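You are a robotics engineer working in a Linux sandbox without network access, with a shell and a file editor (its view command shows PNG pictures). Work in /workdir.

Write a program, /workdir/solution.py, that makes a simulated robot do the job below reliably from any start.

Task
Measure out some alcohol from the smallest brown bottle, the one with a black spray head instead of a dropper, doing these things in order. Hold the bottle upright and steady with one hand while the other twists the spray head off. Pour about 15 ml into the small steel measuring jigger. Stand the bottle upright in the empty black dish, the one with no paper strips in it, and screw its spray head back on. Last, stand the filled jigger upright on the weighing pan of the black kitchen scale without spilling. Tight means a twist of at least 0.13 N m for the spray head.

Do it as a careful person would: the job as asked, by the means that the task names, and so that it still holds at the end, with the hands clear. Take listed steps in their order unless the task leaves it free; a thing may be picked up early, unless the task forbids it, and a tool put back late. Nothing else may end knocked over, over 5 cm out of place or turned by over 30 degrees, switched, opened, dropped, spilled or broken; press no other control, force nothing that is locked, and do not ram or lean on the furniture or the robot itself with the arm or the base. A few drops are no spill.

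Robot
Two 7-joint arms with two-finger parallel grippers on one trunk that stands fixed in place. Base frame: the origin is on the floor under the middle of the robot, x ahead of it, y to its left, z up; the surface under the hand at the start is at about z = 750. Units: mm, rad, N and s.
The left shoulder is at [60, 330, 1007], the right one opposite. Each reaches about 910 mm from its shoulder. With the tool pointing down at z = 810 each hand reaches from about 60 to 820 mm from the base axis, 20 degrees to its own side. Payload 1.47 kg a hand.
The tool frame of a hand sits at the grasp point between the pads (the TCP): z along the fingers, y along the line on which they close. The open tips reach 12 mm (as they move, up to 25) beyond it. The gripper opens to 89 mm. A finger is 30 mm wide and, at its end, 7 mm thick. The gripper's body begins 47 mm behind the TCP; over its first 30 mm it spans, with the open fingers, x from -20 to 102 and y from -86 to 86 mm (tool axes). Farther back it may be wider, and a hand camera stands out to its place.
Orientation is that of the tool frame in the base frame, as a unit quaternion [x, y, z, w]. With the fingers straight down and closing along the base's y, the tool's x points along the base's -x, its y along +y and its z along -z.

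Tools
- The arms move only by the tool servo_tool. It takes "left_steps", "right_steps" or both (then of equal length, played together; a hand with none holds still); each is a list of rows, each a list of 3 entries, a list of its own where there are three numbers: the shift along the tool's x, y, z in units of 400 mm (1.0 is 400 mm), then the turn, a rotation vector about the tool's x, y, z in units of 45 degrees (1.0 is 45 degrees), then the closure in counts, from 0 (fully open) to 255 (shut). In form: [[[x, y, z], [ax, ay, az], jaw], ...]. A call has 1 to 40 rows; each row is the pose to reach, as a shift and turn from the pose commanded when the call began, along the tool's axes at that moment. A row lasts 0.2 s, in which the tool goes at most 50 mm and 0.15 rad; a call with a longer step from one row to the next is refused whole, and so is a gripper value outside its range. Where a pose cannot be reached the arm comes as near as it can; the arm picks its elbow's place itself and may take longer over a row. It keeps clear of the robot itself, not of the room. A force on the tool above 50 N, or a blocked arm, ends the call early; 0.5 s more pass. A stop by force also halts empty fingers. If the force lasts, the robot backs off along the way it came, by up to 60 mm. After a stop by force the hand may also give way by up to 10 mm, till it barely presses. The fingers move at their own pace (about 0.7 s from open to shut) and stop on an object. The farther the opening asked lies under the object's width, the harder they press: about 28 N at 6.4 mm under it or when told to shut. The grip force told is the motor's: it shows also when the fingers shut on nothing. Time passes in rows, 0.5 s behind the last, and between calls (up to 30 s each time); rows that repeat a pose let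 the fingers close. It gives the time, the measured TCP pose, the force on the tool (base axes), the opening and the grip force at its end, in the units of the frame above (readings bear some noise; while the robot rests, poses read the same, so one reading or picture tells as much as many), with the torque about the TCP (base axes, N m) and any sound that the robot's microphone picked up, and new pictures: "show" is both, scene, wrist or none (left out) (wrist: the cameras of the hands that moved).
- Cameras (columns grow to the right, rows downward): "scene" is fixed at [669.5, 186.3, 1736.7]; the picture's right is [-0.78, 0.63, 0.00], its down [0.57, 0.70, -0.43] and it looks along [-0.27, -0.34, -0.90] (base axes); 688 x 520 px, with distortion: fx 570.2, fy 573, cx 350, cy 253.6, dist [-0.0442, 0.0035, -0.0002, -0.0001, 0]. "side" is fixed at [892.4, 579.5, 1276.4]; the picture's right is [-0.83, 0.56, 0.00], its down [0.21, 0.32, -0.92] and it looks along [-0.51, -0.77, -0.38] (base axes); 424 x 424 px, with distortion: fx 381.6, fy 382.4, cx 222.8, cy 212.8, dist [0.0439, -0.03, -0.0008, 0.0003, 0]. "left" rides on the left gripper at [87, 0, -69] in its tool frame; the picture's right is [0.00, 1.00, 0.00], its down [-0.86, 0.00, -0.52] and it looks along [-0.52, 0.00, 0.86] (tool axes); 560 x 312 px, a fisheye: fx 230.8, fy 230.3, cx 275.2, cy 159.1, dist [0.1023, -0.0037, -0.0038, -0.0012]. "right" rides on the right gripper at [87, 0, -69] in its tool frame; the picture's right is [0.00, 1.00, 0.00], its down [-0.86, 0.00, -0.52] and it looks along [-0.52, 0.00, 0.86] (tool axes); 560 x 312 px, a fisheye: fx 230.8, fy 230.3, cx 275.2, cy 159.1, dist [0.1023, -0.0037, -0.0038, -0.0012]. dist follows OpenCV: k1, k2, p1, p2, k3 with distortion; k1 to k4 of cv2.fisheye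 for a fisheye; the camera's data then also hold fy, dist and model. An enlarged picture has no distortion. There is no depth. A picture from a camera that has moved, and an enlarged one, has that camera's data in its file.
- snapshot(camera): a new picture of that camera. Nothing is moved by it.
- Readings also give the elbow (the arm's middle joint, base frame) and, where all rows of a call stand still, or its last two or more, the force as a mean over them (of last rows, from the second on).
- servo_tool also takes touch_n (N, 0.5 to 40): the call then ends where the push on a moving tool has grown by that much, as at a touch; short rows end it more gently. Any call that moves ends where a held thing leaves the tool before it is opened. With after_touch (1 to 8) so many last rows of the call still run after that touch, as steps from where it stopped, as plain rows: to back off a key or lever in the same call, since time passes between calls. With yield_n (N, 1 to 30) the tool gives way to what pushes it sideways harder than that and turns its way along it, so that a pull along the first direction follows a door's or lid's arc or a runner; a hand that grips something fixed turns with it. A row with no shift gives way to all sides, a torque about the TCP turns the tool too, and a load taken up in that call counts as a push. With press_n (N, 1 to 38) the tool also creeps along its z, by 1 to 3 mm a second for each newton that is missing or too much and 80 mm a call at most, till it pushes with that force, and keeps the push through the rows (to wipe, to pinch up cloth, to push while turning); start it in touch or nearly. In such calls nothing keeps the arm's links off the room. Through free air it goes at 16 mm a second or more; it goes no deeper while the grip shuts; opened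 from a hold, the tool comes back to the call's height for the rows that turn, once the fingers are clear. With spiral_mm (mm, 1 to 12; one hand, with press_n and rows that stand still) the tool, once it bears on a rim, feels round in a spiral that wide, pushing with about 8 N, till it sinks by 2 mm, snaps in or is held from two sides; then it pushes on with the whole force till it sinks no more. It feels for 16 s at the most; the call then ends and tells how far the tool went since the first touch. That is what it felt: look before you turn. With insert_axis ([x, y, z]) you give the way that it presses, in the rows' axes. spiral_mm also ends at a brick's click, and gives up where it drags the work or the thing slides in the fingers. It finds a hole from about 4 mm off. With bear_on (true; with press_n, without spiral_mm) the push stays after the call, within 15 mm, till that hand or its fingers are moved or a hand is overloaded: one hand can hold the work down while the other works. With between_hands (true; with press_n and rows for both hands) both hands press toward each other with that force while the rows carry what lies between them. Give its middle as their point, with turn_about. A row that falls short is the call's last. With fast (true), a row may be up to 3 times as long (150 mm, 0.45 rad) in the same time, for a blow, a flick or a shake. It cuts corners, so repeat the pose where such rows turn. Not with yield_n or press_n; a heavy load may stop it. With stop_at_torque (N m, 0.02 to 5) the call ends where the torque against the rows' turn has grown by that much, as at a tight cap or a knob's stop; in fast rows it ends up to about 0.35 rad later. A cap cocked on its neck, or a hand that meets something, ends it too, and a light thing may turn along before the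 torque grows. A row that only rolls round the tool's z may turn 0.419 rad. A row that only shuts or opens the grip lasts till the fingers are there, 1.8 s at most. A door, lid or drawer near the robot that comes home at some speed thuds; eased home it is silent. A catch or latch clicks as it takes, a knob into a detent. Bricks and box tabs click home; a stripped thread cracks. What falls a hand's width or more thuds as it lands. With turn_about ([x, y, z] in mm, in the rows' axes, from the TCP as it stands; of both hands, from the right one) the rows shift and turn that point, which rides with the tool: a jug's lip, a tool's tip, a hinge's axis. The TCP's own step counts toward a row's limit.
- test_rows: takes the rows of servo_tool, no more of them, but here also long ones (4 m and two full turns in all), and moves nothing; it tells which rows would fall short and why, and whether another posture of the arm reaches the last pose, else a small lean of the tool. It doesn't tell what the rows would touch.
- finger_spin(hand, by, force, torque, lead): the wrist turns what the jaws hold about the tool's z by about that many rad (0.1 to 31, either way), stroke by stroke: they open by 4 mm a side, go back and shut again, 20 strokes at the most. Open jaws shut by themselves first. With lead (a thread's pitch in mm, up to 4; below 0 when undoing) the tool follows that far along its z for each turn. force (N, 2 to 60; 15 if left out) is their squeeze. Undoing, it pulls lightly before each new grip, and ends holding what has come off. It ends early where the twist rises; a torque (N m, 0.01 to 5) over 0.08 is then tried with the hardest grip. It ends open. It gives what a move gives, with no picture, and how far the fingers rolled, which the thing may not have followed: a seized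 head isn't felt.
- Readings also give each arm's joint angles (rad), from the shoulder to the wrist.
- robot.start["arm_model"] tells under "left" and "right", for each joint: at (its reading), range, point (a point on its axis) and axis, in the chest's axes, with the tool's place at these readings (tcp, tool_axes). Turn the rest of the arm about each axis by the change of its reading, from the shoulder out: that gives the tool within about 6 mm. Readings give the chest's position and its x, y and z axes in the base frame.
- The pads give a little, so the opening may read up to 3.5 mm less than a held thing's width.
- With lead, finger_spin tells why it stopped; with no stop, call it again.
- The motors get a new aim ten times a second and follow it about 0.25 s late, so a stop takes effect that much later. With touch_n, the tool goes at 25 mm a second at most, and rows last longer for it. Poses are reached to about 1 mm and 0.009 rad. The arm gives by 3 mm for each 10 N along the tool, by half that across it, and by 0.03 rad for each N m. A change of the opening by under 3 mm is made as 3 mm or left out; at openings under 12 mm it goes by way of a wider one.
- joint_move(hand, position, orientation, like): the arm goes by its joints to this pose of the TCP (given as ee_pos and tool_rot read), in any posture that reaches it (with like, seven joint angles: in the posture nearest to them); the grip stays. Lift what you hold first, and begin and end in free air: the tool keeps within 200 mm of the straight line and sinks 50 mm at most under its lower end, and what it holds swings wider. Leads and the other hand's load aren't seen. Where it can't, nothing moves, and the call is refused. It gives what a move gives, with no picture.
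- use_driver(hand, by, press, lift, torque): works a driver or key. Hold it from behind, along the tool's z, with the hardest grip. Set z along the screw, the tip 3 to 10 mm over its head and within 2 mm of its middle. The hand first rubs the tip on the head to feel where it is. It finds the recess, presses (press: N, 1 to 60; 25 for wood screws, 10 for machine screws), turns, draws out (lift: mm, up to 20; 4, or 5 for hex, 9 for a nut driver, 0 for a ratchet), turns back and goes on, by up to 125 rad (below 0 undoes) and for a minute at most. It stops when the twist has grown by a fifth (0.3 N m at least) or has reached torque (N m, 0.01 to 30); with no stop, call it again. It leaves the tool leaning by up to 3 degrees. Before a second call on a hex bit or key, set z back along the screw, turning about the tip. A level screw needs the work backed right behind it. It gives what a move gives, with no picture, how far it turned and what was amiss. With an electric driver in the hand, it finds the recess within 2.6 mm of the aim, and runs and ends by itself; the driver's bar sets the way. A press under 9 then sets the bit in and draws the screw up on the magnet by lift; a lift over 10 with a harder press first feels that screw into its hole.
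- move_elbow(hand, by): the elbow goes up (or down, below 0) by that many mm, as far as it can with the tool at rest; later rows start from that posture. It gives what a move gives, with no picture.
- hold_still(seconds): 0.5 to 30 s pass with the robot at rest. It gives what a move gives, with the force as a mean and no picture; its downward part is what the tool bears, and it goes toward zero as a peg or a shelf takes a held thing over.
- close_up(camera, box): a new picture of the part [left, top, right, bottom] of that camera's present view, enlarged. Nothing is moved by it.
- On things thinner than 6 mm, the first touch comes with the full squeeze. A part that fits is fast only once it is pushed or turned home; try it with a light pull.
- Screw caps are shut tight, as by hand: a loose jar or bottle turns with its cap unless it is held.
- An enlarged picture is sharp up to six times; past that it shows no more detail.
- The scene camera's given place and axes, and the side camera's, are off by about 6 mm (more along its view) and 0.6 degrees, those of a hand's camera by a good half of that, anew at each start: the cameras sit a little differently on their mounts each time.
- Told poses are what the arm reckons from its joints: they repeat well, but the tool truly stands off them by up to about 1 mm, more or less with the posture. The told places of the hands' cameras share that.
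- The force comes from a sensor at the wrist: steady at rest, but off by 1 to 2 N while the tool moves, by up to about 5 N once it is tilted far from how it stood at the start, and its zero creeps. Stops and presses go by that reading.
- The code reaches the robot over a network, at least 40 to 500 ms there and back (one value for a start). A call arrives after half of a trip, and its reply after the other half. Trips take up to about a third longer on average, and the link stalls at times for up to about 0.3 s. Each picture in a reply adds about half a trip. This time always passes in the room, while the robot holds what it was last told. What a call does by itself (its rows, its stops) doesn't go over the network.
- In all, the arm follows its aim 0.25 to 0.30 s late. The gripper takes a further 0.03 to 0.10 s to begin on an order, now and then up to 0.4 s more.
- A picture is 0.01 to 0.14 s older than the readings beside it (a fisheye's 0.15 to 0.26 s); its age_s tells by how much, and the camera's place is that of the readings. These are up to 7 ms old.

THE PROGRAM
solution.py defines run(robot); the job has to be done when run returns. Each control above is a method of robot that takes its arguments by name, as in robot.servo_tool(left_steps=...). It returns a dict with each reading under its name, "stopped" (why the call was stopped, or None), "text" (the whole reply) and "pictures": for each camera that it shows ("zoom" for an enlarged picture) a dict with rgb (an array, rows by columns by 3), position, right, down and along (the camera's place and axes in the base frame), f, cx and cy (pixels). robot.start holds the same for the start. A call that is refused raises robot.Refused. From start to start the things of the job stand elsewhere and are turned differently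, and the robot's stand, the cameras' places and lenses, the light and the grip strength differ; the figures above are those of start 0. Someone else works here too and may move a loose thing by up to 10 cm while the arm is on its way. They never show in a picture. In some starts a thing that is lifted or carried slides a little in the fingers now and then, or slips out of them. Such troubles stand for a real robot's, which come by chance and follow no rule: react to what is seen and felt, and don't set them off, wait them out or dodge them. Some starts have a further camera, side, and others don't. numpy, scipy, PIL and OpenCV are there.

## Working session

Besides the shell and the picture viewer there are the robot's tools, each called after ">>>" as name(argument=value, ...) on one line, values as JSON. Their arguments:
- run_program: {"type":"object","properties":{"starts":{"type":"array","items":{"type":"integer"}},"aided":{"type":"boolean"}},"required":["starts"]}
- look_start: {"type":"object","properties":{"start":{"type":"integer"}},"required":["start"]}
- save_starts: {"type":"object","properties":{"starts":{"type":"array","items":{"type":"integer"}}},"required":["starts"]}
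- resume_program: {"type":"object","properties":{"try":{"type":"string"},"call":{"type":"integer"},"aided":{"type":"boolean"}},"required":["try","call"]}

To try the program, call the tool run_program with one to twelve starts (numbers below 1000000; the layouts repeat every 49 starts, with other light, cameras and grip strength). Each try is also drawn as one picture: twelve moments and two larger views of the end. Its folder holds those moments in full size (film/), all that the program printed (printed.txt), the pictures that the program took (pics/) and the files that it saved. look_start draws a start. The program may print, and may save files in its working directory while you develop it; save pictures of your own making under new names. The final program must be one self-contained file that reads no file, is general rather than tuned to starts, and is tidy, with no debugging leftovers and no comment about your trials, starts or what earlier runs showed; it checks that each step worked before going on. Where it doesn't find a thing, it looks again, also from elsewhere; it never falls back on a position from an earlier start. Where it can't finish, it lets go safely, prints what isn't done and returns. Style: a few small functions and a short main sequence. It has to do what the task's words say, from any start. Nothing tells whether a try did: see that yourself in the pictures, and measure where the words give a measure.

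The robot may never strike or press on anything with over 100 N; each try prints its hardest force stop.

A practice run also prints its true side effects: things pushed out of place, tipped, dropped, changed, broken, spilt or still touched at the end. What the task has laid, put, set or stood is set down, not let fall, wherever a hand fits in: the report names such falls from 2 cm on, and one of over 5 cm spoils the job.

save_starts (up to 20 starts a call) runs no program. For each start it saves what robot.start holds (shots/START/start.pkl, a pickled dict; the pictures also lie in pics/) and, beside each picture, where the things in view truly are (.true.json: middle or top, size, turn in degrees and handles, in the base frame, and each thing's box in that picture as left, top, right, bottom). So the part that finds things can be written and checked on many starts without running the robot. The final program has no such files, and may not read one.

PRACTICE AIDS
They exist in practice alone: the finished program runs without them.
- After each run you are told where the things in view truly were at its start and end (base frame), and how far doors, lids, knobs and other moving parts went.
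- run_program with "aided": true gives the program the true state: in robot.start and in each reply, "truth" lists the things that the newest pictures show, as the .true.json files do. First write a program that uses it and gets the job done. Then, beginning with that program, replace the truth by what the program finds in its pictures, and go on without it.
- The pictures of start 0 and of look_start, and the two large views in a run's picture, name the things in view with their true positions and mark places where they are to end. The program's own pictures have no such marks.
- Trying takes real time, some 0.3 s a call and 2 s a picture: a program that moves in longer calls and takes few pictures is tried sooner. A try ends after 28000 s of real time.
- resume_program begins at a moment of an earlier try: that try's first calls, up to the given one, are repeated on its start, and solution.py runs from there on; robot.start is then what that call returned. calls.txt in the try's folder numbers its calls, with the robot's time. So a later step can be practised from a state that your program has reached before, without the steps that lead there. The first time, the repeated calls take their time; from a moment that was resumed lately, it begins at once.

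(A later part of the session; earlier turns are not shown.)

```bash
cd /workdir && cat src/a_base.py src/b_chain.py src/d_arm.py
```

```text
"""Measure 15 ml out of the spray bottle into the jigger, close the bottle in the empty dish, weigh the jigger.

Lengths are in mm and angles in degrees. A pose is (x, y, z, heading, pitch): the fingers point along the
heading, so many degrees below level, and close along a level line. A place is (x, y, z, yaw) of a thing's foot.
"""
from collections import namedtuple
from contextlib import suppress

import cv2
import numpy as np
from scipy import ndimage
from scipy.spatial.transform import Rotation

TABLE = 750.0
UP = np.array([0.0, 0.0, 1.0])
# the thing held, the hand's pitch, the height of the grasp, how far the thing's axis lies beyond the TCP,
# the opening to come in with and the width held
Grip = namedtuple('Grip', 'thing pitch height depth opening width')
GRIP = {'bottle': Grip('bottle', 15, 40, 8, 62, 37.2),
        'jigger': Grip('jigger', 30, 36, 5, 60, 32),
        'head': Grip('head', 8, 76, 15, 50, 22),
        'twist': Grip('head', 90, 93, 0, 36, 22),
        'fallen bottle': Grip('fallen bottle', 50, 29, 0, 80, 38.5),
        'fallen jigger': Grip('fallen jigger', 50, 29, 0, 80, 34),
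        'fallen head': Grip('fallen head', 50, 29, 0, 60, 24),
        'raise bottle': Grip('fallen bottle', 105, 21, 8, 56, 37.2),
        'raise jigger': Grip('fallen jigger', 120, 26.5, 5, 56, 32.5),
        'raise head': Grip('fallen head', 98, 12, 15, 44, 22)}
CARRY = 140     # lift that clears the other things
STROKE = 35     # the twisting hand turns this far either way before it would meet the holding hand's camera
LOSS = 'the held thing left the tool'


class Failed(Exception):
    """A step did not work out."""


class Unreachable(Failed):
    """No hand gets at a thing."""


class Slipped(Failed):
    """What a hand held has slipped out of it."""


# ---------------------------------------------------------------- poses and paths

def pointing(heading, pitch):
    heading, pitch = np.broadcast_arrays(np.radians(heading), np.radians(pitch))
    return np.stack([np.cos(heading) * np.cos(pitch), np.sin(heading) * np.cos(pitch), -np.sin(pitch)], -1)


def frame(pose):
    heading, pitch = pose[..., 3], pose[..., 4]
    return np.stack([pointing(heading, pitch - 90), pointing(heading - 90, 0), pointing(heading, pitch)], -1)


def grasp(kind, foot, heading, up=0, back=0, tilt=0):
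    """Pose of a hand that holds a thing whose foot is there, or that waits so far above and behind it."""
    _, pitch, height, depth, _, _ = GRIP[kind]
    tcp = (np.asarray(foot)[..., :3] + UP * up + height * pointing(heading, tilt - 90)
           - (depth + back) * pointing(heading, pitch + tilt))
    return np.stack(np.broadcast_arrays(*np.moveaxis(tcp, -1, 0), heading, pitch + tilt), -1)


def approach(kind, foot, heading):
    """Key poses on the way to a thing: high up, where the camera sees all of it, and at it."""
    return [grasp(kind, foot, heading, 190, 60), grasp(kind, foot, heading, 30, 90), grasp(kind, foot, heading)]


def pouring(jigger, heading, tilt):
    """Pose that keeps the tilted bottle's lip over the jigger's middle and its body clear of the rim."""
    height = np.interp(tilt, [0, 45, 65, 75, 90, 110], [115, 62, 30, 21, 15, 10])
    lip = jigger[..., :3] + UP * (85 + height) + 2 * pointing(heading, 0)
    return grasp('bottle', lip - 80 * pointing(heading, tilt - 90) - 7 * pointing(heading, tilt), heading, tilt=tilt)


def poised(jigger, heading):
    """Pose just short of pouring, from which the camera sees the bottle's neck and the jigger."""
    return pouring(jigger[:3] + 25 * UP - 35 * pointing(heading, 0), heading, 45)


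def viewpoint(grip, place, heading):
    """Pose from which the camera sees a place past the thing that the hand carries."""
    return grasp(grip, place[:3] - 190 * pointing(heading, 0), heading, CARRY, tilt=30 * (grip == 'bottle'))


def scatter(middle, spread, seed, count=2000):
    """Trial headings about a middle one, and a small cost for leaving it."""
    off = np.random.default_rng(seed).uniform(-1, 1, count)
    return middle + spread * off, 0.3 * off ** 2


def trace(keys, step, turn):
    """Poses along straight legs between key poses, at most `step` and `turn` apart."""
    way = []
    for start, end in zip(keys, keys[1:]):
        leg = np.asarray(end) - start
        count = max(np.linalg.norm(leg[..., :3], axis=-1).max() / step,
                    np.linalg.norm(leg[..., 3:], axis=-1).max() / turn)
        way += [start + leg * part for part in np.linspace(0, 1, int(count) + 2)[1:]]
    return way


class Chain:
    """An arm's kinematics, to foresee whether the servo gets along a path."""

    # balls (x, y, z, radius) that stand for the hand, in the tool frame
    HAND = np.array([[0, 36, 10, 8], [0, -36, 10, 8], [0, 38, -15, 9], [0, -38, -15, 9], [0, 58, -55, 22],
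                     [0, -58, -55, 22], [0, 0, -85, 42], [-36, 0, -90, 22], [0, 0, -150, 42], [0, 0, -235, 50],
                     [87, 0, -75, 20]])
    LINKS = [55, 52, 45, 80]  # radii of the wrist, the housing on its side, the forearm next to that, and the elbow

    def __init__(self, start, side):
        model, chest = start['arm_model'][side], np.array(start['chest position'])
        self.zero, (self.low, self.high) = np.array(model['at']), np.array(model['range']).T
        self.points, self.axes = model['point'] + chest, np.array(model['axis'])
        self.tcp, self.tool = model['tcp'] + chest, np.array(model['tool_axes']).T
        self.cross, self.sign = np.cross(np.eye(3), self.axes[:, None]), 1 if side == 'left' else -1
        shoulders = [arm['point'][0] + chest for arm in start['arm_model'].values()]
        self.trunk = [(-105, 0, 30, 2000), *((x, y, 80, 1080) for x, y, _ in shoulders)]

    def forward(self, angles):
        """TCP, tool axes, joint places and joint axes for each row of joint angles."""
        turn = (angles - self.zero)[..., None, None]
        turns = np.eye(3) + np.sin(turn) * self.cross + (1 - np.cos(turn)) * (self.cross @ self.cross)
        rotation, shift, points, axes = np.tile(np.eye(3), (len(angles), 1, 1)), 0, [], []
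        for joint in range(7):
            points.append(rotation @ self.points[joint] + shift)
            axes.append(rotation @ self.axes[joint])
            rotation = rotation @ turns[:, joint]
            shift = points[-1] - rotation @ self.points[joint]
        return rotation @ self.tcp + shift, rotation @ self.tool, np.stack(points, 1), np.stack(axes, 1)

    def solve(self, poses, angles, rounds):
        """Least-motion steps of the joints toward the poses."""
        for _ in range(rounds):
            tcp, tool, points, axes = self.forward(angles)
            error = np.hstack([(poses[:, :3] - tcp) / 300, np.cross(tool, frame(poses), axis=1).sum(2) / 2])
            effect = np.concatenate([np.cross(axes, tcp[:, None] - points) / 300, axes], 2)
            normal = effect.transpose(0, 2, 1) @ effect + 1e-3 * np.eye(6)
            step = (effect @ np.linalg.solve(normal, error[..., None]))[..., 0]
            step /= np.maximum(1, np.abs(step).max(1, keepdims=True) / 0.4)
            angles = np.clip(angles + step, self.low, self.high)
        return angles

    def margins(self, poses, angles, obstacles):
        """Reserves (1 or more is ample, below 0 fails) in reach, joint range, height and clearance."""
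        tcp, tool, points, axes = self.forward(angles)
        miss = np.linalg.norm(tcp - poses[:, :3], axis=1) + 100 * np.abs(tool - frame(poses)).max((1, 2))
        housing = points[:, 5] + 48 * self.sign * axes[:, 5]
        links = np.stack([points[:, 5], housing, housing + 90 * self.sign * axes[:, 4], points[:, 3]], 1)
        balls = np.hstack([tcp[:, None] + self.HAND[:, :3] @ tool.transpose(0, 2, 1), links])
        x, y, radius, top = np.array([*obstacles, *self.trunk]).T[..., None, None]
        beside, above = np.hypot(balls[..., 0] - x, balls[..., 1] - y) - radius, balls[..., 2] - top
        gaps = np.hypot(np.maximum(beside, 0), np.maximum(above, 0)).min(0) - [*self.HAND[:, 3], *self.LINKS]
        return np.stack([2 - miss / 2, np.minimum(angles - self.low, self.high - angles).min(1) / 0.4 - 0.1,
                         (2.8 - angles[:, 3]) / 0.3, (links[..., 2] - self.LINKS - TABLE - 10).min(1) / 60,
                         (points[:, 3, 2] - TABLE - 130) / 80, gaps[:, :4].min(1) / 15, gaps[:, 4:].min(1) / 30], 1)

    def cost(self, keys, angles, obstacles):
        """How tight each path is for an arm that sets out in those postures; infinite where it fails."""
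        alive, worst = np.arange(len(angles)), np.ones((len(angles), 7))
        for poses in [keys[0], *trace(keys, 50, 10)]:
            before, angles = angles, self.solve(poses[alive], angles, 2)
            worst[alive] = np.minimum(worst[alive], self.margins(poses[alive], angles, obstacles))
            good = (worst[alive].min(1) > 0) & (np.abs(angles - before).max(1) < 0.5)
            alive, angles = alive[good], angles[good]
            if not len(alive):
                break
        cost = np.full(len(worst), np.inf)
        cost[alive] = ((1 - worst[alive]) ** 2).sum(1)
        return cost

    def postures(self, poses, now):
        """One posture for each pose, found from a random guess or from the present one."""
        guesses = 0.8 * np.random.default_rng(0).uniform(self.low, self.high, (len(poses), 7))
        guesses[::5] = now
        return self.solve(poses, guesses, 25)


# ---------------------------------------------------------------- one arm

class Arm:
    def __init__(self, robot, side, readings):
        self.robot, self.side, self.readings, self.jaw, self.shunned = robot, side, readings, 0, []
        self.chain = Chain(robot.start, side)
        self.home = self.mirrored([440, 520, 1100, -40, 65])
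        self.first = View(robot.start['pictures'][side])
        self.mount = (self.first.eye - self.read('ee_pos')) @ self.tool(), self.first.axes @ self.tool()
        self.trust, self.mount_error, readings[f'{side}_lost_at'] = 0, np.zeros(3), self.home
        self.calibrate(self.first.picture)

    def mirrored(self, pose):
        """This arm's counterpart to a pose of the left one."""
        return np.array(pose, float) * [1, self.chain.sign, 1, self.chain.sign, 1]

    def read(self, name):
        return np.array(self.readings[f'{self.side}_{name}'])

    def tool(self):
        return Rotation.from_quat(self.read('tool_rot')).as_matrix()

    def pose(self, heading=0):
        """The present pose, its heading told as near as may be to the given one."""
        tool = self.tool()
        turned, pitch = np.degrees([np.arctan2(tool[0, 1], -tool[1, 1]), np.arctan2(-tool[2, 2], tool[2, 0])])
        return np.array([*self.read('ee_pos'), heading + (turned - heading + 180) % 360 - 180, pitch])

    def bearing(self, place):
        x, y = place[:2] - self.chain.points[0, :2]
        return np.degrees(np.arctan2(y, x))

    def call(self, name, **arguments):
        """Make a call that moves the arm; tells what stopped it, and notes where either hand loses its load."""
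        try:
            self.readings.update(getattr(self.robot, name)(**arguments))
        except self.robot.Refused as reason:
            raise Unreachable(f'the {self.side} arm cannot make a move: {reason}') from None
        stopped = self.readings['stopped'] or ''
        if LOSS in stopped:
            side = 'left' if 'left hand' in stopped else 'right'
            self.readings[f'{side}_lost_at'] = self.readings[f'{side}_ee_pos']
            if side == self.side:
                raise Slipped(f'the {side} hand lost what it held')
        return stopped

    def rows(self, way):
        tcp, tool = self.read('ee_pos'), self.tool()
        shifts = (way[:, :3] - tcp) @ tool / 400
        turns = Rotation.from_matrix(tool.T @ frame(way)).as_rotvec(degrees=True) / 45
        return {f'{self.side}_steps': [[*row, self.jaw] for row in zip(shifts.tolist(), turns.tolist())]}

    def passes(self, keys):
        """The robot's own verdict on a path from here; it knows better than the plan where its arms would meet."""
        way = np.array(trace([self.pose(keys[0][3]), *keys], 1000, 60))
        try:
            return f'{self.side} hand would fall short' not in self.robot.test_rows(**self.rows(way))
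        except self.robot.Refused:  # too long to tell
            return True

    def move(self, *keys, step=40, turn=8, slack=6, **feel):
        """Servo through the poses. With a `feel` option, tells whether that stopped the move."""
        goal = np.asarray(keys[-1])
        way, stopped = np.array(trace([self.pose(keys[0][3]), *keys], step, turn) + [goal]), ''
        while len(way) and not stopped:
            done = 40 if len(way) <= 40 else 30
            stopped = self.call('servo_tool', **self.rows(way[:done]), **feel)
            if LOSS in stopped:  # that of the other hand, so this one goes on
                stopped, done = '', np.abs(way - self.pose(way[0, 3])).sum(1).argmin()
            way = way[done:]
        if not feel and np.abs(self.pose(goal[3]) - goal).max() > slack:
            raise Failed(f'the {self.side} hand could not go where it should')
        return bool(stopped)

    def shift(self, offset, **options):
        return self.move(self.pose() + [*offset, 0, 0], **options)

    def stay(self, **feel):
        if LOSS in self.call('servo_tool', **{f'{self.side}_steps': [[[0, 0, 0], [0, 0, 0], self.jaw]] * 2}, **feel):
            self.stay(**feel)

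    def grip(self, opening):
        self.jaw = float(np.clip(255 * (1 - opening / 88.8), 0, 255))
        self.stay()

    def loaded(self):
        return self.jaw == 255 and self.read('opening') > 8

    def holds(self, grip):
        return self.loaded() and abs(self.read('opening') - GRIP[grip].width) < 3

    def plan(self, keys, obstacles=(), extra=0, free=True):
        """Cost, key poses and first posture of the best path; keys is a list of key poses, one row for each path.

        Unless `free`, the arm has to servo there from its present posture.
        """
        keys, now = np.array(keys), self.read('joint angles')
        if free:
            angles, whole = self.chain.postures(keys[0], now), keys
        else:
            angles, whole = np.tile(now, (keys.shape[1], 1)), [np.array([self.pose(k[3]) for k in keys[0]]), *keys]
        swerve = self.chain.forward((angles + now) / 2)[0] - (whole[0][:, :3] + self.read('ee_pos')) / 2
        effort = 0.03 * np.linalg.norm(angles - now, axis=1) + (swerve ** 2).sum(1) / 400 ** 2
        costs = self.chain.cost(whole, angles, obstacles) + extra + effort
        for posture in self.shunned:
            costs += 3 * (np.abs(angles - posture).max(1) < 0.6)
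        for _ in range(0 if free else 5):
            path = keys[:, costs.argmin()]
            if np.isinf(costs.min()) or self.passes(path):
                break
            costs += 3 * (np.abs(keys[..., 3].T - path[:, 3]).max(1) < 20)
        return costs.min(), keys[:, costs.argmin()], angles[costs.argmin()]

    def swing(self, tcp, tool, angles, splits=2):
        """Go by the joints; where the robot finds no way, as for a flip of the wrist, by the posture halfway."""
        try:
            with suppress(Slipped):  # whoever needs the load checks for it
                self.call('joint_move', hand=self.side, position=tcp.tolist(), like=angles.tolist(),
                          orientation=Rotation.from_matrix(tool).as_quat().tolist())
        except Unreachable:
            halfway = (angles + self.read('joint angles')) / 2
            middle, axes, *_ = self.chain.forward(halfway[None])
            if not splits or middle[0, 2] < TABLE + 220:
                raise
            self.swing(middle[0], axes[0], halfway, splits - 1)
            self.swing(tcp, tool, angles, splits - 1)

    def enter(self, path, angles):
        """Go to a path's start in a given posture; tells whether it can go on. If not, that posture is shunned."""
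        with suppress(Unreachable):
            self.swing(path[0, :3], frame(path[0]), angles)
        ready = np.abs(self.pose(path[0, 3]) - path[0]).max() < 6 and (len(path) == 1 or self.passes(path[1:]))
        self.shunned = [] if ready else [*self.shunned, angles]
        return ready

    def travel(self, *keys):
        """Go to the first pose, in a posture from which the servo gets on through the others."""
        for _ in range(5):
            cost, path, angles = self.plan(np.repeat(np.array(keys, float)[:, None], 400, 1))
            if np.isfinite(cost) and self.enter(path, angles):
                return
        raise Unreachable(f'the {self.side} arm finds no way')

    def park(self):
        """Get out of the other arm's way, with the elbow too."""
        if np.abs(self.pose() - self.home).max() > 6:
            self.travel(self.home)
        if self.chain.sign * (self.chain.points[0] - self.read('elbow'))[1] > 80:
            with suppress(Failed):
                self.call('move_elbow', hand=self.side, by=200)

    def overlook(self, point):
        """The view, above the fingers, from over a point of the table; None out of reach. A load is kept as it is."""
        loaded = self.loaded()
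        heading, extra = scatter(self.bearing(point), 80, 6, 300)
        pitch = np.full(300, self.pose()[4]) if loaded else np.linspace(45, 80, 300)
        back = np.interp(pitch, [15, 45, 80], [330, 175, 20])[:, None]
        poses = np.c_[[*point, TABLE + 230] - back * pointing(heading, 0), heading, pitch]
        cost, path, angles = self.plan([poses], extra=extra, free=not loaded)
        if np.isinf(cost) or not (loaded or self.enter(path, angles)):
            return None
        if loaded:
            self.move(*path, step=25, slack=np.inf)
        view = self.look()
        view.rgb = view.rgb[:200]
        return view

    def calibrate(self, picture):
        """Find how the camera truly sits on the hand from where it sees the open fingertips."""
        tcp = self.read('ee_pos')
        score, seen = fit(against(finger_outline(self.tool()), GREY), View(picture), tcp, [12, 12, 12], [1.5, 0.6, 0.2])
        if score > self.trust:
            self.trust, self.mount_error = score, (tcp - seen) @ self.tool()

    def look(self):
        picture = self.robot.snapshot(camera=self.side)['pictures'][self.side]
        if self.trust < 0.7 and self.jaw == 0:
            self.calibrate(picture)
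        return View(picture, self.tool() @ self.mount_error)

    def zoom(self, point, radius):
        """Enlarged view of a ball round a point."""
        local = (point - self.read('ee_pos')) @ self.tool() - self.mount_error - self.mount[0]
        middle = np.array(self.first.project(self.first.eye + self.mount[1] @ local @ self.first.axes))
        half = int(np.clip(self.first.picture['f'] * radius / np.linalg.norm(local), 40, 150))
        row, column = np.clip(middle, half, np.array(self.first.rgb.shape[:2]) - half).astype(int).tolist()
        reply = self.robot.close_up(camera=self.side, box=[column - half, row - half, column + half, row + half])
        return View(reply['pictures']['zoom'], self.tool() @ self.mount_error)
```

```bash
cd /workdir && cat src/f_job.py src/z_dev.py
```

```text
# ---------------------------------------------------------------- taking and setting down

PROBES = [np.array([*(far * pointing(turn, 0)), 0]) for far, count in ((0, 1), (3.5, 6), (7, 9))
          for turn in np.arange(count) * 360 / count]


def put_paths(scene, arm, grip, onto):
    """Trial paths that set a held thing down, and their costs."""
    place = scene.stand(onto)
    heading, cost = scatter(arm.bearing(place), 90, 1)
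    keys = [grasp(grip, place, heading, CARRY), *approach(grip, place, heading)[::-1]]
    if isinstance(onto, str):
        keys.insert(0, viewpoint(grip, place, heading))
    return keys, cost + scene.clutter(place, heading) / 2


def plan_grasp(scene, grip, place, arms, onward):
    """Cost, arm, path and posture of the grasp that best suits the paths which onward(arm) gives."""
    plans, half_turns = [], np.random.default_rng(2).integers(-2, 3, 2000)
    for arm in arms:
        lying = {'fallen': (place[3] + 180 * half_turns, 25), 'raise': (place[3] + 360 * (half_turns // 2), 3)}
        heading, cost = scatter(*lying.get(grip.split()[0], (arm.bearing(place), 60)), 3)
        keys, more = onward(arm)
        cost, path, angles = arm.plan([*approach(grip, place, heading), grasp(grip, place, heading, CARRY), *keys],
                                      scene.obstacles(GRIP[grip].thing), cost + more + scene.clutter(place, heading))
        plans.append((cost, arm, path, angles))
    note('plan', grip, place, [(c, a.side, h[0, 3]) for c, a, h, _ in plans])
    return min(plans, key=lambda plan: plan[0], default=(np.inf, None, None, None))


def take(scene, grip, arms, onward):
    """Grasp a thing, looking at it on the way in. Gives the arm that holds it, or None if it has to be tried anew."""
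    kind = GRIP[grip].thing
    planned = scene.places[kind]
    cost, arm, path, angles = plan_grasp(scene, grip, planned, arms, onward)
    if np.isinf(cost):
        raise Unreachable(f'cannot reach the {kind}')
    high, near, heading = *path[:2], path[0, 3]
    scene.other(arm).park()
    if not arm.enter(path, angles):
        return None
    seen = scene.sight(arm, kind)
    if seen:
        arm.move(near)
        seen = scene.sight(arm, kind)
    place = scene.places[kind]
    turned = (place[3] - planned[3] + 180) % 360 - 180
    if seen and distance(place, planned) < 25 and abs(turned) < 15:
        arm.grip(GRIP[grip].opening)
        arm.move(grasp(grip, place, heading + turned, 20, 60), grasp(grip, place, heading + turned), step=20)
        arm.grip(0)
        if arm.holds(grip):
            return arm
        arm.grip(90)
        arm.move(near, step=20)
    arm.move(high)
    if not seen:
        scene.search(arm, kind, place)


def bring(scene, arm, kind, target, paths):
    """Carry a thing to the start of the best of paths(), and look at the target; gives that path's heading."""
    for _ in range(3):
        keys, extra = paths()
        starts = np.array([arm.pose(key[3] + way) for key, way in zip(keys[0], [-180, 180] * 400)])  # either way round
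        cost, path, _ = arm.plan([starts, *(key[:800] for key in keys)], scene.obstacles(kind), extra[:800], free=False)
        note('bring', kind, cost, path[1], path[0, 3])
        if np.isinf(cost):
            raise Failed(f'no way to bring the {kind} where it should go')
        arm.move(*path[:2], step=25, turn=5, slack=60)
        if not isinstance(target, str) or scene.sight(arm, target):
            return path[1, 3]
        scene.search(arm, target, scene.places[target])
    raise Failed(f'cannot keep the {target} in sight')


def lower(arm, grip, place, heading, *keys):
    """Lower the held thing till it bears; gives how far above its due place that is. It may have slid in the hand."""
    if not arm.move(*keys, grasp(grip, place, heading, -25), step=2, touch_n=3):
        raise Failed(f'the {GRIP[grip].thing} did not come to bear')
    return arm.pose()[2] - grasp(grip, place, heading)[2]


def thread_tube(arm, grip, place, heading):
    """Lower the dip tube into the neck, till the collar bears. Its tip is bent aside, so it may take a few tries."""
    up = 100
    for offset in PROBES:
        arm.move(grasp(grip, place + offset, heading, up + 12), step=15)
        up = lower(arm, grip, place, heading, grasp(grip, place + offset, heading, 50), grasp(grip, place, heading, 30))
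        if up < 45:
            return up
        arm.shift(UP * 12)
    raise Failed('the dip tube does not go into the bottle')


def set_down(scene, arm, grip, onto, tries=2):
    """Bring the held thing to where it is to go and stand it there."""
    kind = GRIP[grip].thing
    heading = bring(scene, arm, kind, onto, lambda: put_paths(scene, arm, grip, onto))
    place = scene.stand(onto)
    arm.move(grasp(grip, place, heading, CARRY), step=25)
    if grip == 'head':
        thread_tube(arm, grip, place, heading)
        return place
    arm.move(grasp(grip, place, heading, 45), step=15)
    up = lower(arm, grip, place, heading)
    if tries > 1 and isinstance(onto, str) and not -3 < up < 20:  # the target may have been moved meanwhile
        arm.shift(UP * (CARRY - up), step=8)
        return set_down(scene, arm, grip, onto, tries - 1)
    if up > 6:
        lower(arm, grip, place, heading)
    scene.places[kind] = place
    return place


def let_go(scene, arm, grip, place):
    """Open the hand and draw back; tells whether the thing is then seen where it was put."""
    high, near, _ = approach(grip, place, arm.pose()[3])
    arm.grip(GRIP[grip].opening)
    arm.move(near, step=20)
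    arm.grip(90)
    seen = grip == 'head' or scene.sight(arm, GRIP[grip].thing)
    arm.move(high)
    return seen


def draw_back(arm):
    """Open the hand and get it clear of what may be next to it."""
    pose = arm.pose()
    arm.grip(60)
    back = pose + [*(30 * UP - 70 * pointing(*pose[3:])), 0, 0]
    arm.move(back, [*back[:2], TABLE + 260, *pose[3:]], step=20, slack=80)
    arm.grip(90)


def pick_up(scene, kind, onto):
    """Take a thing for the next leg of its way. Gives the arm that has it, if any, how to set it down and where.

    One that has fallen is raised on the way, or first fetched nearer. An empty jigger that is too wide where its
    waist should be stands upside down, and is first laid on its side.
    """
    def take_for(grip, held, target):
        return take(scene, grip, scene.arms, lambda arm: put_paths(scene, arm, held, target)), held, target

    if kind in scene.places:
        arm, held, target = take_for(kind, kind, onto)
        upside_down = arm and kind == 'jigger' and not isinstance(onto, str) and arm.read('opening') > 32.5
        return arm, 'raise jigger' if upside_down else held, target
    with suppress(Unreachable):
        return take_for('raise ' + kind, kind, onto)
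    return take_for('fallen ' + kind, 'fallen ' + kind, min(scene.free_spots()[:3], key=lambda spot: spot[0]))


def carry(scene, kind, onto):
    """Stand a thing elsewhere, and fetch it again if it slips or falls over; gives the arm that did it."""
    for _ in range(12):
        arm, held, target = pick_up(scene, kind, onto)
        if not arm:
            continue
        for form in (kind, 'fallen ' + kind):
            scene.places.pop(form, None)
        try:
            arm.shift(UP * CARRY, step=8)
            place = set_down(scene, arm, held, target)
        except Slipped:
            draw_back(arm)
            scene.search(arm, GRIP[held].thing, arm.pose())
            continue
        if not let_go(scene, arm, held, place):
            scene.search(arm, GRIP[held].thing, place)
        elif held == kind:
            return arm
    raise Failed(f'could not carry the {kind}')


# ---------------------------------------------------------------- the steps of the job

def twist_path(place, heading):
    return [grasp('twist', place, heading + turn, up) for turn, up in ((0, 150), (STROKE, 0), (-STROKE, 0), (0, 150))]


def come_over(twister, place, heading):
    """Bring the hand over the bottle. It takes its posture off to the side, so as not to swing into the other arm."""
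    keys = twist_path(place, heading)
    twister.travel([*(keys[0][:3] + twister.home[:3]) / 2, *keys[0][3:]], *keys)
    twister.move(keys[0], step=25)


def holders(scene, spot):
    """The hands that may hold the bottle, because the other one reaches its head at this spot and in the dish."""
    return [scene.other(arm) for arm in scene.arms
            if all(np.isfinite(arm.plan(twist_path(place, scatter(arm.bearing(place), 180, 4, 200)[0]))[0])
                   for place in (spot, scene.stand('dish')))]


def pour_paths(scene, arm):
    """Trial paths that pour into the jigger and go on to the dish, and their costs."""
    jigger = scene.places['jigger']
    heading, cost = scatter(arm.bearing(jigger), 60, 5)
    keys, more = put_paths(scene, arm, 'bottle', 'dish')
    tilts = [pouring(jigger, heading, tilt) for tilt in (60, 75, 100, 60, 45, 0)]
    return [viewpoint('bottle', jigger, heading), poised(jigger, heading), *tilts, *keys], cost + more


def place_bottle(scene):
    """Stand the shut bottle on the free spot that best suits the steps to come."""
    spots = scene.free_spots('bottle')
    costs = [plan_grasp(scene, 'bottle', spot, holders(scene, spot), lambda arm: pour_paths(scene, arm))[0]
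             for spot in spots]
    carry(scene, 'bottle', spots[np.argmin(costs + 0.15 * np.arange(len(spots)))])


def hold_bottle(scene, arm=None):
    """Take hold of the standing bottle so that it can be poured from; gives the hand that has it."""
    for _ in range(6):
        if 'bottle' not in scene.places:
            raise Unreachable('the bottle has fallen over')
        arms = [arm] if arm else holders(scene, scene.places['bottle'])
        if holder := take(scene, 'bottle', arms, lambda arm: pour_paths(scene, arm)):
            return holder
    raise Unreachable('could not take hold of the bottle')


def lay_out(scene):
    """Bring the jigger and the bottle to where both hands can work on them; gives the hand that holds the bottle."""
    try:
        carry(scene, 'jigger', scene.free_spots('jigger')[0])
    except Unreachable:  # the bottle may be in the way
        place_bottle(scene)
        carry(scene, 'jigger', scene.free_spots('jigger')[0])
    for _ in range(3):
        place_bottle(scene)
        with suppress(Unreachable):
            return hold_bottle(scene)
    raise Failed('found no place where one hand can hold the bottle and the other its head')


def grip_head(twister, place, heading, up):
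    """Grip the spray head from above where it sits on the bottle; tells whether it is there."""
    twister.grip(40)
    twister.move(grasp('twist', place, heading, 40), step=15)
    twister.move(grasp('twist', place, heading, up), step=4, touch_n=8)
    twister.grip(0)
    return twister.holds('twist')


def roll(twister, place, heading, up, **feel):
    """Turn the hand about its own axis, wherever that has settled, to this heading and height."""
    return twister.move(grasp('twist', [*twister.pose()[:2], place[2]], heading, up), **feel)


def next_stroke(twister, place, heading, up):
    twister.grip(32)
    roll(twister, place, heading, up)
    twister.grip(0)
    if not twister.holds('twist'):
        raise Failed('lost the grip on the spray head')


def unscrew(scene, holder):
    """Twist the spray head till it gives to a light pull, lift it out and wait with it at the side."""
    twister, heading, place = scene.other(holder), holder.pose()[3], scene.places['bottle']
    come_over(twister, place, heading)
    if not grip_head(twister, place, heading - STROKE, 0):
        raise Failed('missed the spray head')
    for stroke in range(1, 13):
        try:
            roll(twister, place, heading + STROKE, 0.7 * stroke)
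            if stroke > 4:
                before = twister.pose()[2]
                twister.shift(UP * 12, step=1.5, touch_n=3)
                if twister.pose()[2] > before + 4:
                    twister.move(grasp('twist', place, heading, 30), grasp('twist', place, heading, 150), step=10)
                    break
            next_stroke(twister, place, heading - STROKE, 0.7 * stroke)
        except Slipped:
            if not grip_head(twister, place, heading - STROKE, 4):
                draw_back(twister)
                break
    else:
        raise Failed('the spray head does not come off')
    twister.park()


def has_slid(holder):
    """Tells whether the open bottle's neck is seen lower in the hand than it should be."""
    due, tcp = grasp('bottle', np.zeros(3), 0), holder.read('ee_pos')
    turn = frame(due) @ holder.tool().T
    view = holder.zoom(tcp + (70 * UP - due[:3]) @ turn, 35)
    view.eye, view.axes = due[:3] + turn @ (view.eye - tcp), view.axes @ turn.T
    score, foot = fit(NECK, view, -18 * UP, [0, 2, 22], [1, 0.3])
    note('slid', score, foot, pictures=[view])
    return score > 0.5 and foot[2] < -6


def pour(scene, holder):
    """Tilt the bottle little by little over the jigger, till the level in it is right.

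    Tells whether it did. It leaves off if the jigger is gone or the bottle is seen or felt to have slid in the hand.
    """
    heading = bring(scene, holder, 'bottle', 'jigger', lambda: pour_paths(scene, holder))
    holder.move(poised(scene.places['jigger'], heading), step=25, turn=5)
    if has_slid(holder) or not scene.sight(holder, 'jigger'):
        holder.move(viewpoint('bottle', scene.places['jigger'], heading), step=25, turn=5)
        return False
    jigger, tilt, volume, free = scene.places['jigger'], 57, 0, holder.read('ft_force')[2]
    while volume < 13.5 and tilt < 110:
        tilt += 1 if volume else 2
        holder.move(pouring(jigger, heading, tilt), step=15, turn=2)
        if holder.read('ft_force')[2] > free + 2.5:  # it bears on the rim
            break
        volume = measure(holder, jigger)
        note('pour', tilt, volume)
        if volume > 12.3:  # stop the flow, and see what has run in by then
            holder.move(pouring(jigger, heading, tilt - 8))
            holder.stay()
            volume = measure(holder, jigger)
            note('pour', tilt - 8, volume)
    holder.move(*(pouring(jigger, heading, back) for back in (60, 45, 0)))
    return volume >= 13.5 or tilt >= 110


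def decant(scene, holder):
    """Pour from the open bottle and stand it in the dish. One that slides in the hand is stood and taken anew."""
    poured = False
    for _ in range(4):
        spot = scene.places.pop('bottle')
        try:
            holder.shift(UP * CARRY, step=8)
            poured = poured or pour(scene, holder)
            place = set_down(scene, holder, 'bottle', 'dish' if poured else spot)
            if poured:
                return
            let_go(scene, holder, 'bottle', place)
        except Slipped:
            draw_back(holder)
            scene.search(holder, 'bottle', holder.pose())
        hold_bottle(scene, holder)
    raise Failed('the bottle does not stay in the hand')


def steady(holder, place):
    """Let the bottle settle upright between the fingers, and hold it again."""
    holder.grip(54)
    holder.move(grasp('bottle', place, holder.pose()[3]), step=15)
    holder.grip(0)
    if not holder.holds('bottle'):
        raise Failed('lost hold of the bottle')


def find_neck(holder, place):
    """The fingers centre the bottle sideways; how deep it lies in them shows only where the neck stands out."""
    view = holder.zoom(place[:3] + UP * 80, 25)
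    ahead, aside = np.c_[pointing(holder.pose()[3] + np.array([0, 90]), 0), [0, 0]]
    places = place + grid(0, [4, 1.25], 0.25).reshape(-1, 2) @ [ahead, aside]
    scores = match(NECK, [view], places, 0.5)
    note('neck', 'bottle', scores.max(), places[scores.argmax()], place, pictures=[view])
    return places[scores.argmax()] if scores.max() > 0.6 else place


def seat_collar(twister, place, heading):
    """Feel round the neck's rim; tells whether the collar sank onto the thread."""
    seat = grasp('twist', place, heading, 6)[2]
    for offset in PROBES[1:7:2]:
        rim = twister.pose()[2]
        if rim > seat:
            twister.stay(press_n=5, spiral_mm=3)
        if twister.pose()[2] < max(rim - 5, seat):
            return True
        twister.shift(UP * 8)
        twister.move(grasp('twist', place + offset, heading, 22), step=5)
        lower(twister, 'twist', place + offset, heading)
    return False


def tighten(twister, place, heading):
    """Screw the seated head on; tells whether it got tight."""
    turned = 0
    for _ in range(12):
        up = twister.pose()[2] - grasp('twist', place, heading)[2]
        tight = roll(twister, place, heading - STROKE, up - 0.5, turn=4, stop_at_torque=0.3)
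        turned += heading + STROKE - twister.pose(heading)[3]
        note('turned', turned, tight)
        if tight and turned > 200:
            return True
        if tight:  # too soon, so it is cocked and has to be backed off
            next_stroke(twister, place, heading - STROKE, 1.5)
            roll(twister, place, heading + STROKE, 1.5)
        else:
            next_stroke(twister, place, heading + STROKE, 1.5)
    return False


def fetch_head(scene, holder, place):
    """Leave the bottle for a while, pick up the fallen spray head and put it on the neck."""
    twister, poses = scene.other(holder), approach('bottle', place, holder.pose()[3])
    let_go(scene, holder, 'bottle', place)
    holder.park()
    scene.places['bottle'] = place
    scene.search(twister, 'head', twister.read('lost_at'))
    carry(scene, 'head', place)
    twister.park()
    holder.travel(*poses)
    holder.move(poses[1])


def close_bottle(scene, holder):
    """Screw the spray head back on the bottle and leave that standing."""
    twister, heading = scene.other(holder), holder.pose()[3]
    steady(holder, scene.places['bottle'])
    place = find_neck(holder, scene.places['bottle'])
    for _ in range(4):
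        come_over(twister, place, heading)
        held = tight = False
        with suppress(Slipped):
            if twister.loaded():
                held = thread_tube(twister, 'twist', place, heading + STROKE) < 15 and twister.holds('twist')
        held = held or grip_head(twister, place, heading + STROKE, 3)
        with suppress(Slipped):
            tight = held and seat_collar(twister, place, heading + STROKE) and tighten(twister, place, heading)
        twister.grip(45)
        twister.move(grasp('twist', place, twister.pose()[3], 150))
        twister.grip(90)
        twister.park()
        if tight:
            if not let_go(scene, holder, 'bottle', place):
                print('The shut bottle was let go in the dish, but is not seen standing there.')
            return
        if not held:
            fetch_head(scene, holder, place)
        steady(holder, place)
    raise Failed('the spray head does not get tight')


def weigh(scene):
    """Stand the jigger on the scale, and check what is in it."""
    arm = carry(scene, 'jigger', 'scale')
    volume = measure(arm, scene.places['jigger'])
    note('final', volume)
    if abs(volume - 15) > 3:
        raise Failed(f'the jigger holds about {volume:.0f} ml')


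def give_up(scene, arm):
    """Set down what the hand holds, if it can be on a free spot, and get clear."""
    for grip in ('bottle', 'jigger'):
        with suppress(Failed):
            if arm.holds(grip) and arm.pose()[2] > TABLE + 70:
                arm.shift(UP * 40)
                set_down(scene, arm, grip, scene.free_spots(grip)[0])
    with suppress(Failed):
        if arm.pose()[2] > TABLE + 200:
            arm.park()
        if arm.loaded():
            arm.shift(UP * (TABLE - arm.pose()[2]), step=4, touch_n=3)
    with suppress(Failed):
        if arm.pose()[2] < TABLE + 200:
            draw_back(arm)
        arm.park()


def run(robot):
    scene = Scene(robot)
    undone = ['twisting the spray head off', 'pouring and standing the bottle in the dish',
              'screwing the spray head on', 'standing 15 ml on the scale']
    try:
        scene.survey()
        holder = lay_out(scene)
        for step in (unscrew, decant, close_bottle):
            step(scene, holder)
            undone.pop(0)
        weigh(scene)
        for arm in scene.arms:
            arm.park()
    except Failed as reason:
        note('FAILED', str(reason))
        print(f'Not done: {"; ".join(undone)} ({reason}).')
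        for arm in sorted(scene.arms, key=lambda arm: -arm.pose()[2]):
            give_up(scene, arm)


# ---------------------------------------------------------------- development only
np.set_printoptions(precision=1, suppress=True, linewidth=200)
LOG = open('log.txt', 'w', buffering=1)
TRUE, SAVED = {}, []
SHORT = {'spray bottle': 'bottle', 'jigger': 'jigger', 'empty dish': 'dish', 'kitchen scale': 'scale', 'spray head': 'head'}


def tidy(x):
    if isinstance(x, (list, tuple)):
        return '(' + ' '.join(tidy(y) for y in x) + ')'
    return f'{x:.2f}' if isinstance(x, (float, np.floating)) else str(x)


def note(*words, pictures=()):
    import pickle
    kind = next((w.split()[-1] for w in words if isinstance(w, str) and w.split()[-1] in TRUE), None)
    if pictures:
        SAVED.append(0)
        pickle.dump((words, dict(TRUE), [(v.picture, v.eye - v.picture['position']) for v in pictures]), open(f'view{len(SAVED):03d}.pkl', 'wb'))
    if words[0] not in ('look', 'lookout'):
        print('#', *map(tidy, words), *(['| true', TRUE[kind]] if kind else []), *([f'v{len(SAVED)}'] if pictures else []), file=LOG)


class Spy:
    def __init__(self, robot):
        self.robot, self.start, self.Refused, self.count = robot, robot.start, robot.Refused, 0
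        self.truth(robot.start)

    def truth(self, reply):
        out = ''
        for t in reply.get('truth', []):
            if t['name'] in SHORT:
                now = [int(v) for v in (*t['centre'][:2], t['foot_top_z'][0], t.get('tilt', 0), t.get('yaw', 0))]
                if TRUE.get(SHORT[t['name']]) != now:
                    out += f" {SHORT[t['name']]}{now}"
                TRUE[SHORT[t['name']]] = now
        return out

    def __getattr__(self, name):
        def call(**k):
            try:
                r = getattr(self.robot, name)(**k)
            except self.Refused as e:
                print('# refused', name, np.array(k.get('position', 0)), np.array(k.get('like', 0)), e, file=LOG)
                raise
            self.count += 1
            side = k.get('hand') or k.get('camera') or ('left' if 'left_steps' in k else 'right')
            if name == 'test_rows':
                print(self.count, None, side[0], name[:5], r['text'][:400].replace('\n', ' / '), file=LOG)
            elif name in ('snapshot', 'close_up'):
                print(self.count, r.get('t'), side[0], name[:5], self.truth(r), file=LOG)
            else:
                g = lambda key: np.array(r[f'{side}_{key}'])
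                R = Rotation.from_quat(g('tool_rot')).as_matrix()
                angles = np.degrees([np.arctan2(R[0, 1], -R[1, 1]), np.arctan2(-R[2, 2], R[2, 0])])
                odd = [key[:60] for key in r if key not in self.start and 'mean' not in key and 'allow' not in key and 'stopped in' not in key and key != 'truth']
                print(self.count, r['t'], side[0], name[:5], np.r_[g('ee_pos'), angles], 'F', g('ft_force'), 'Tz', g('wrist_torque')[2], 'w', g('opening'),
                      'q', g('joint angles'), (r['stopped'] or '')[:70], *odd, self.truth(r), file=LOG)
            return r
        return call


job = run


def run(robot):
    try:
        job(Spy(robot))
    except Failed as error:
        print('FAILED', error)
        note('FAILED', str(error))
    if 'scale' in TRUE and 'scene' in robot.start['pictures']:
        import pickle
        first = robot.start['pictures']['scene']
        row, column = View(first).project(np.array([TRUE['scale'][0] - 40, TRUE['scale'][1], 770.]))
        box = np.clip([column - 65, row - 65, column + 65, row + 65], 0, [first['rgb'].shape[1], first['rgb'].shape[0]] * 2)
        cv2.imwrite('display.png', robot.close_up(camera='scene', box=box.astype(int).tolist())['pictures']['zoom']['rgb'][..., ::-1])
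```

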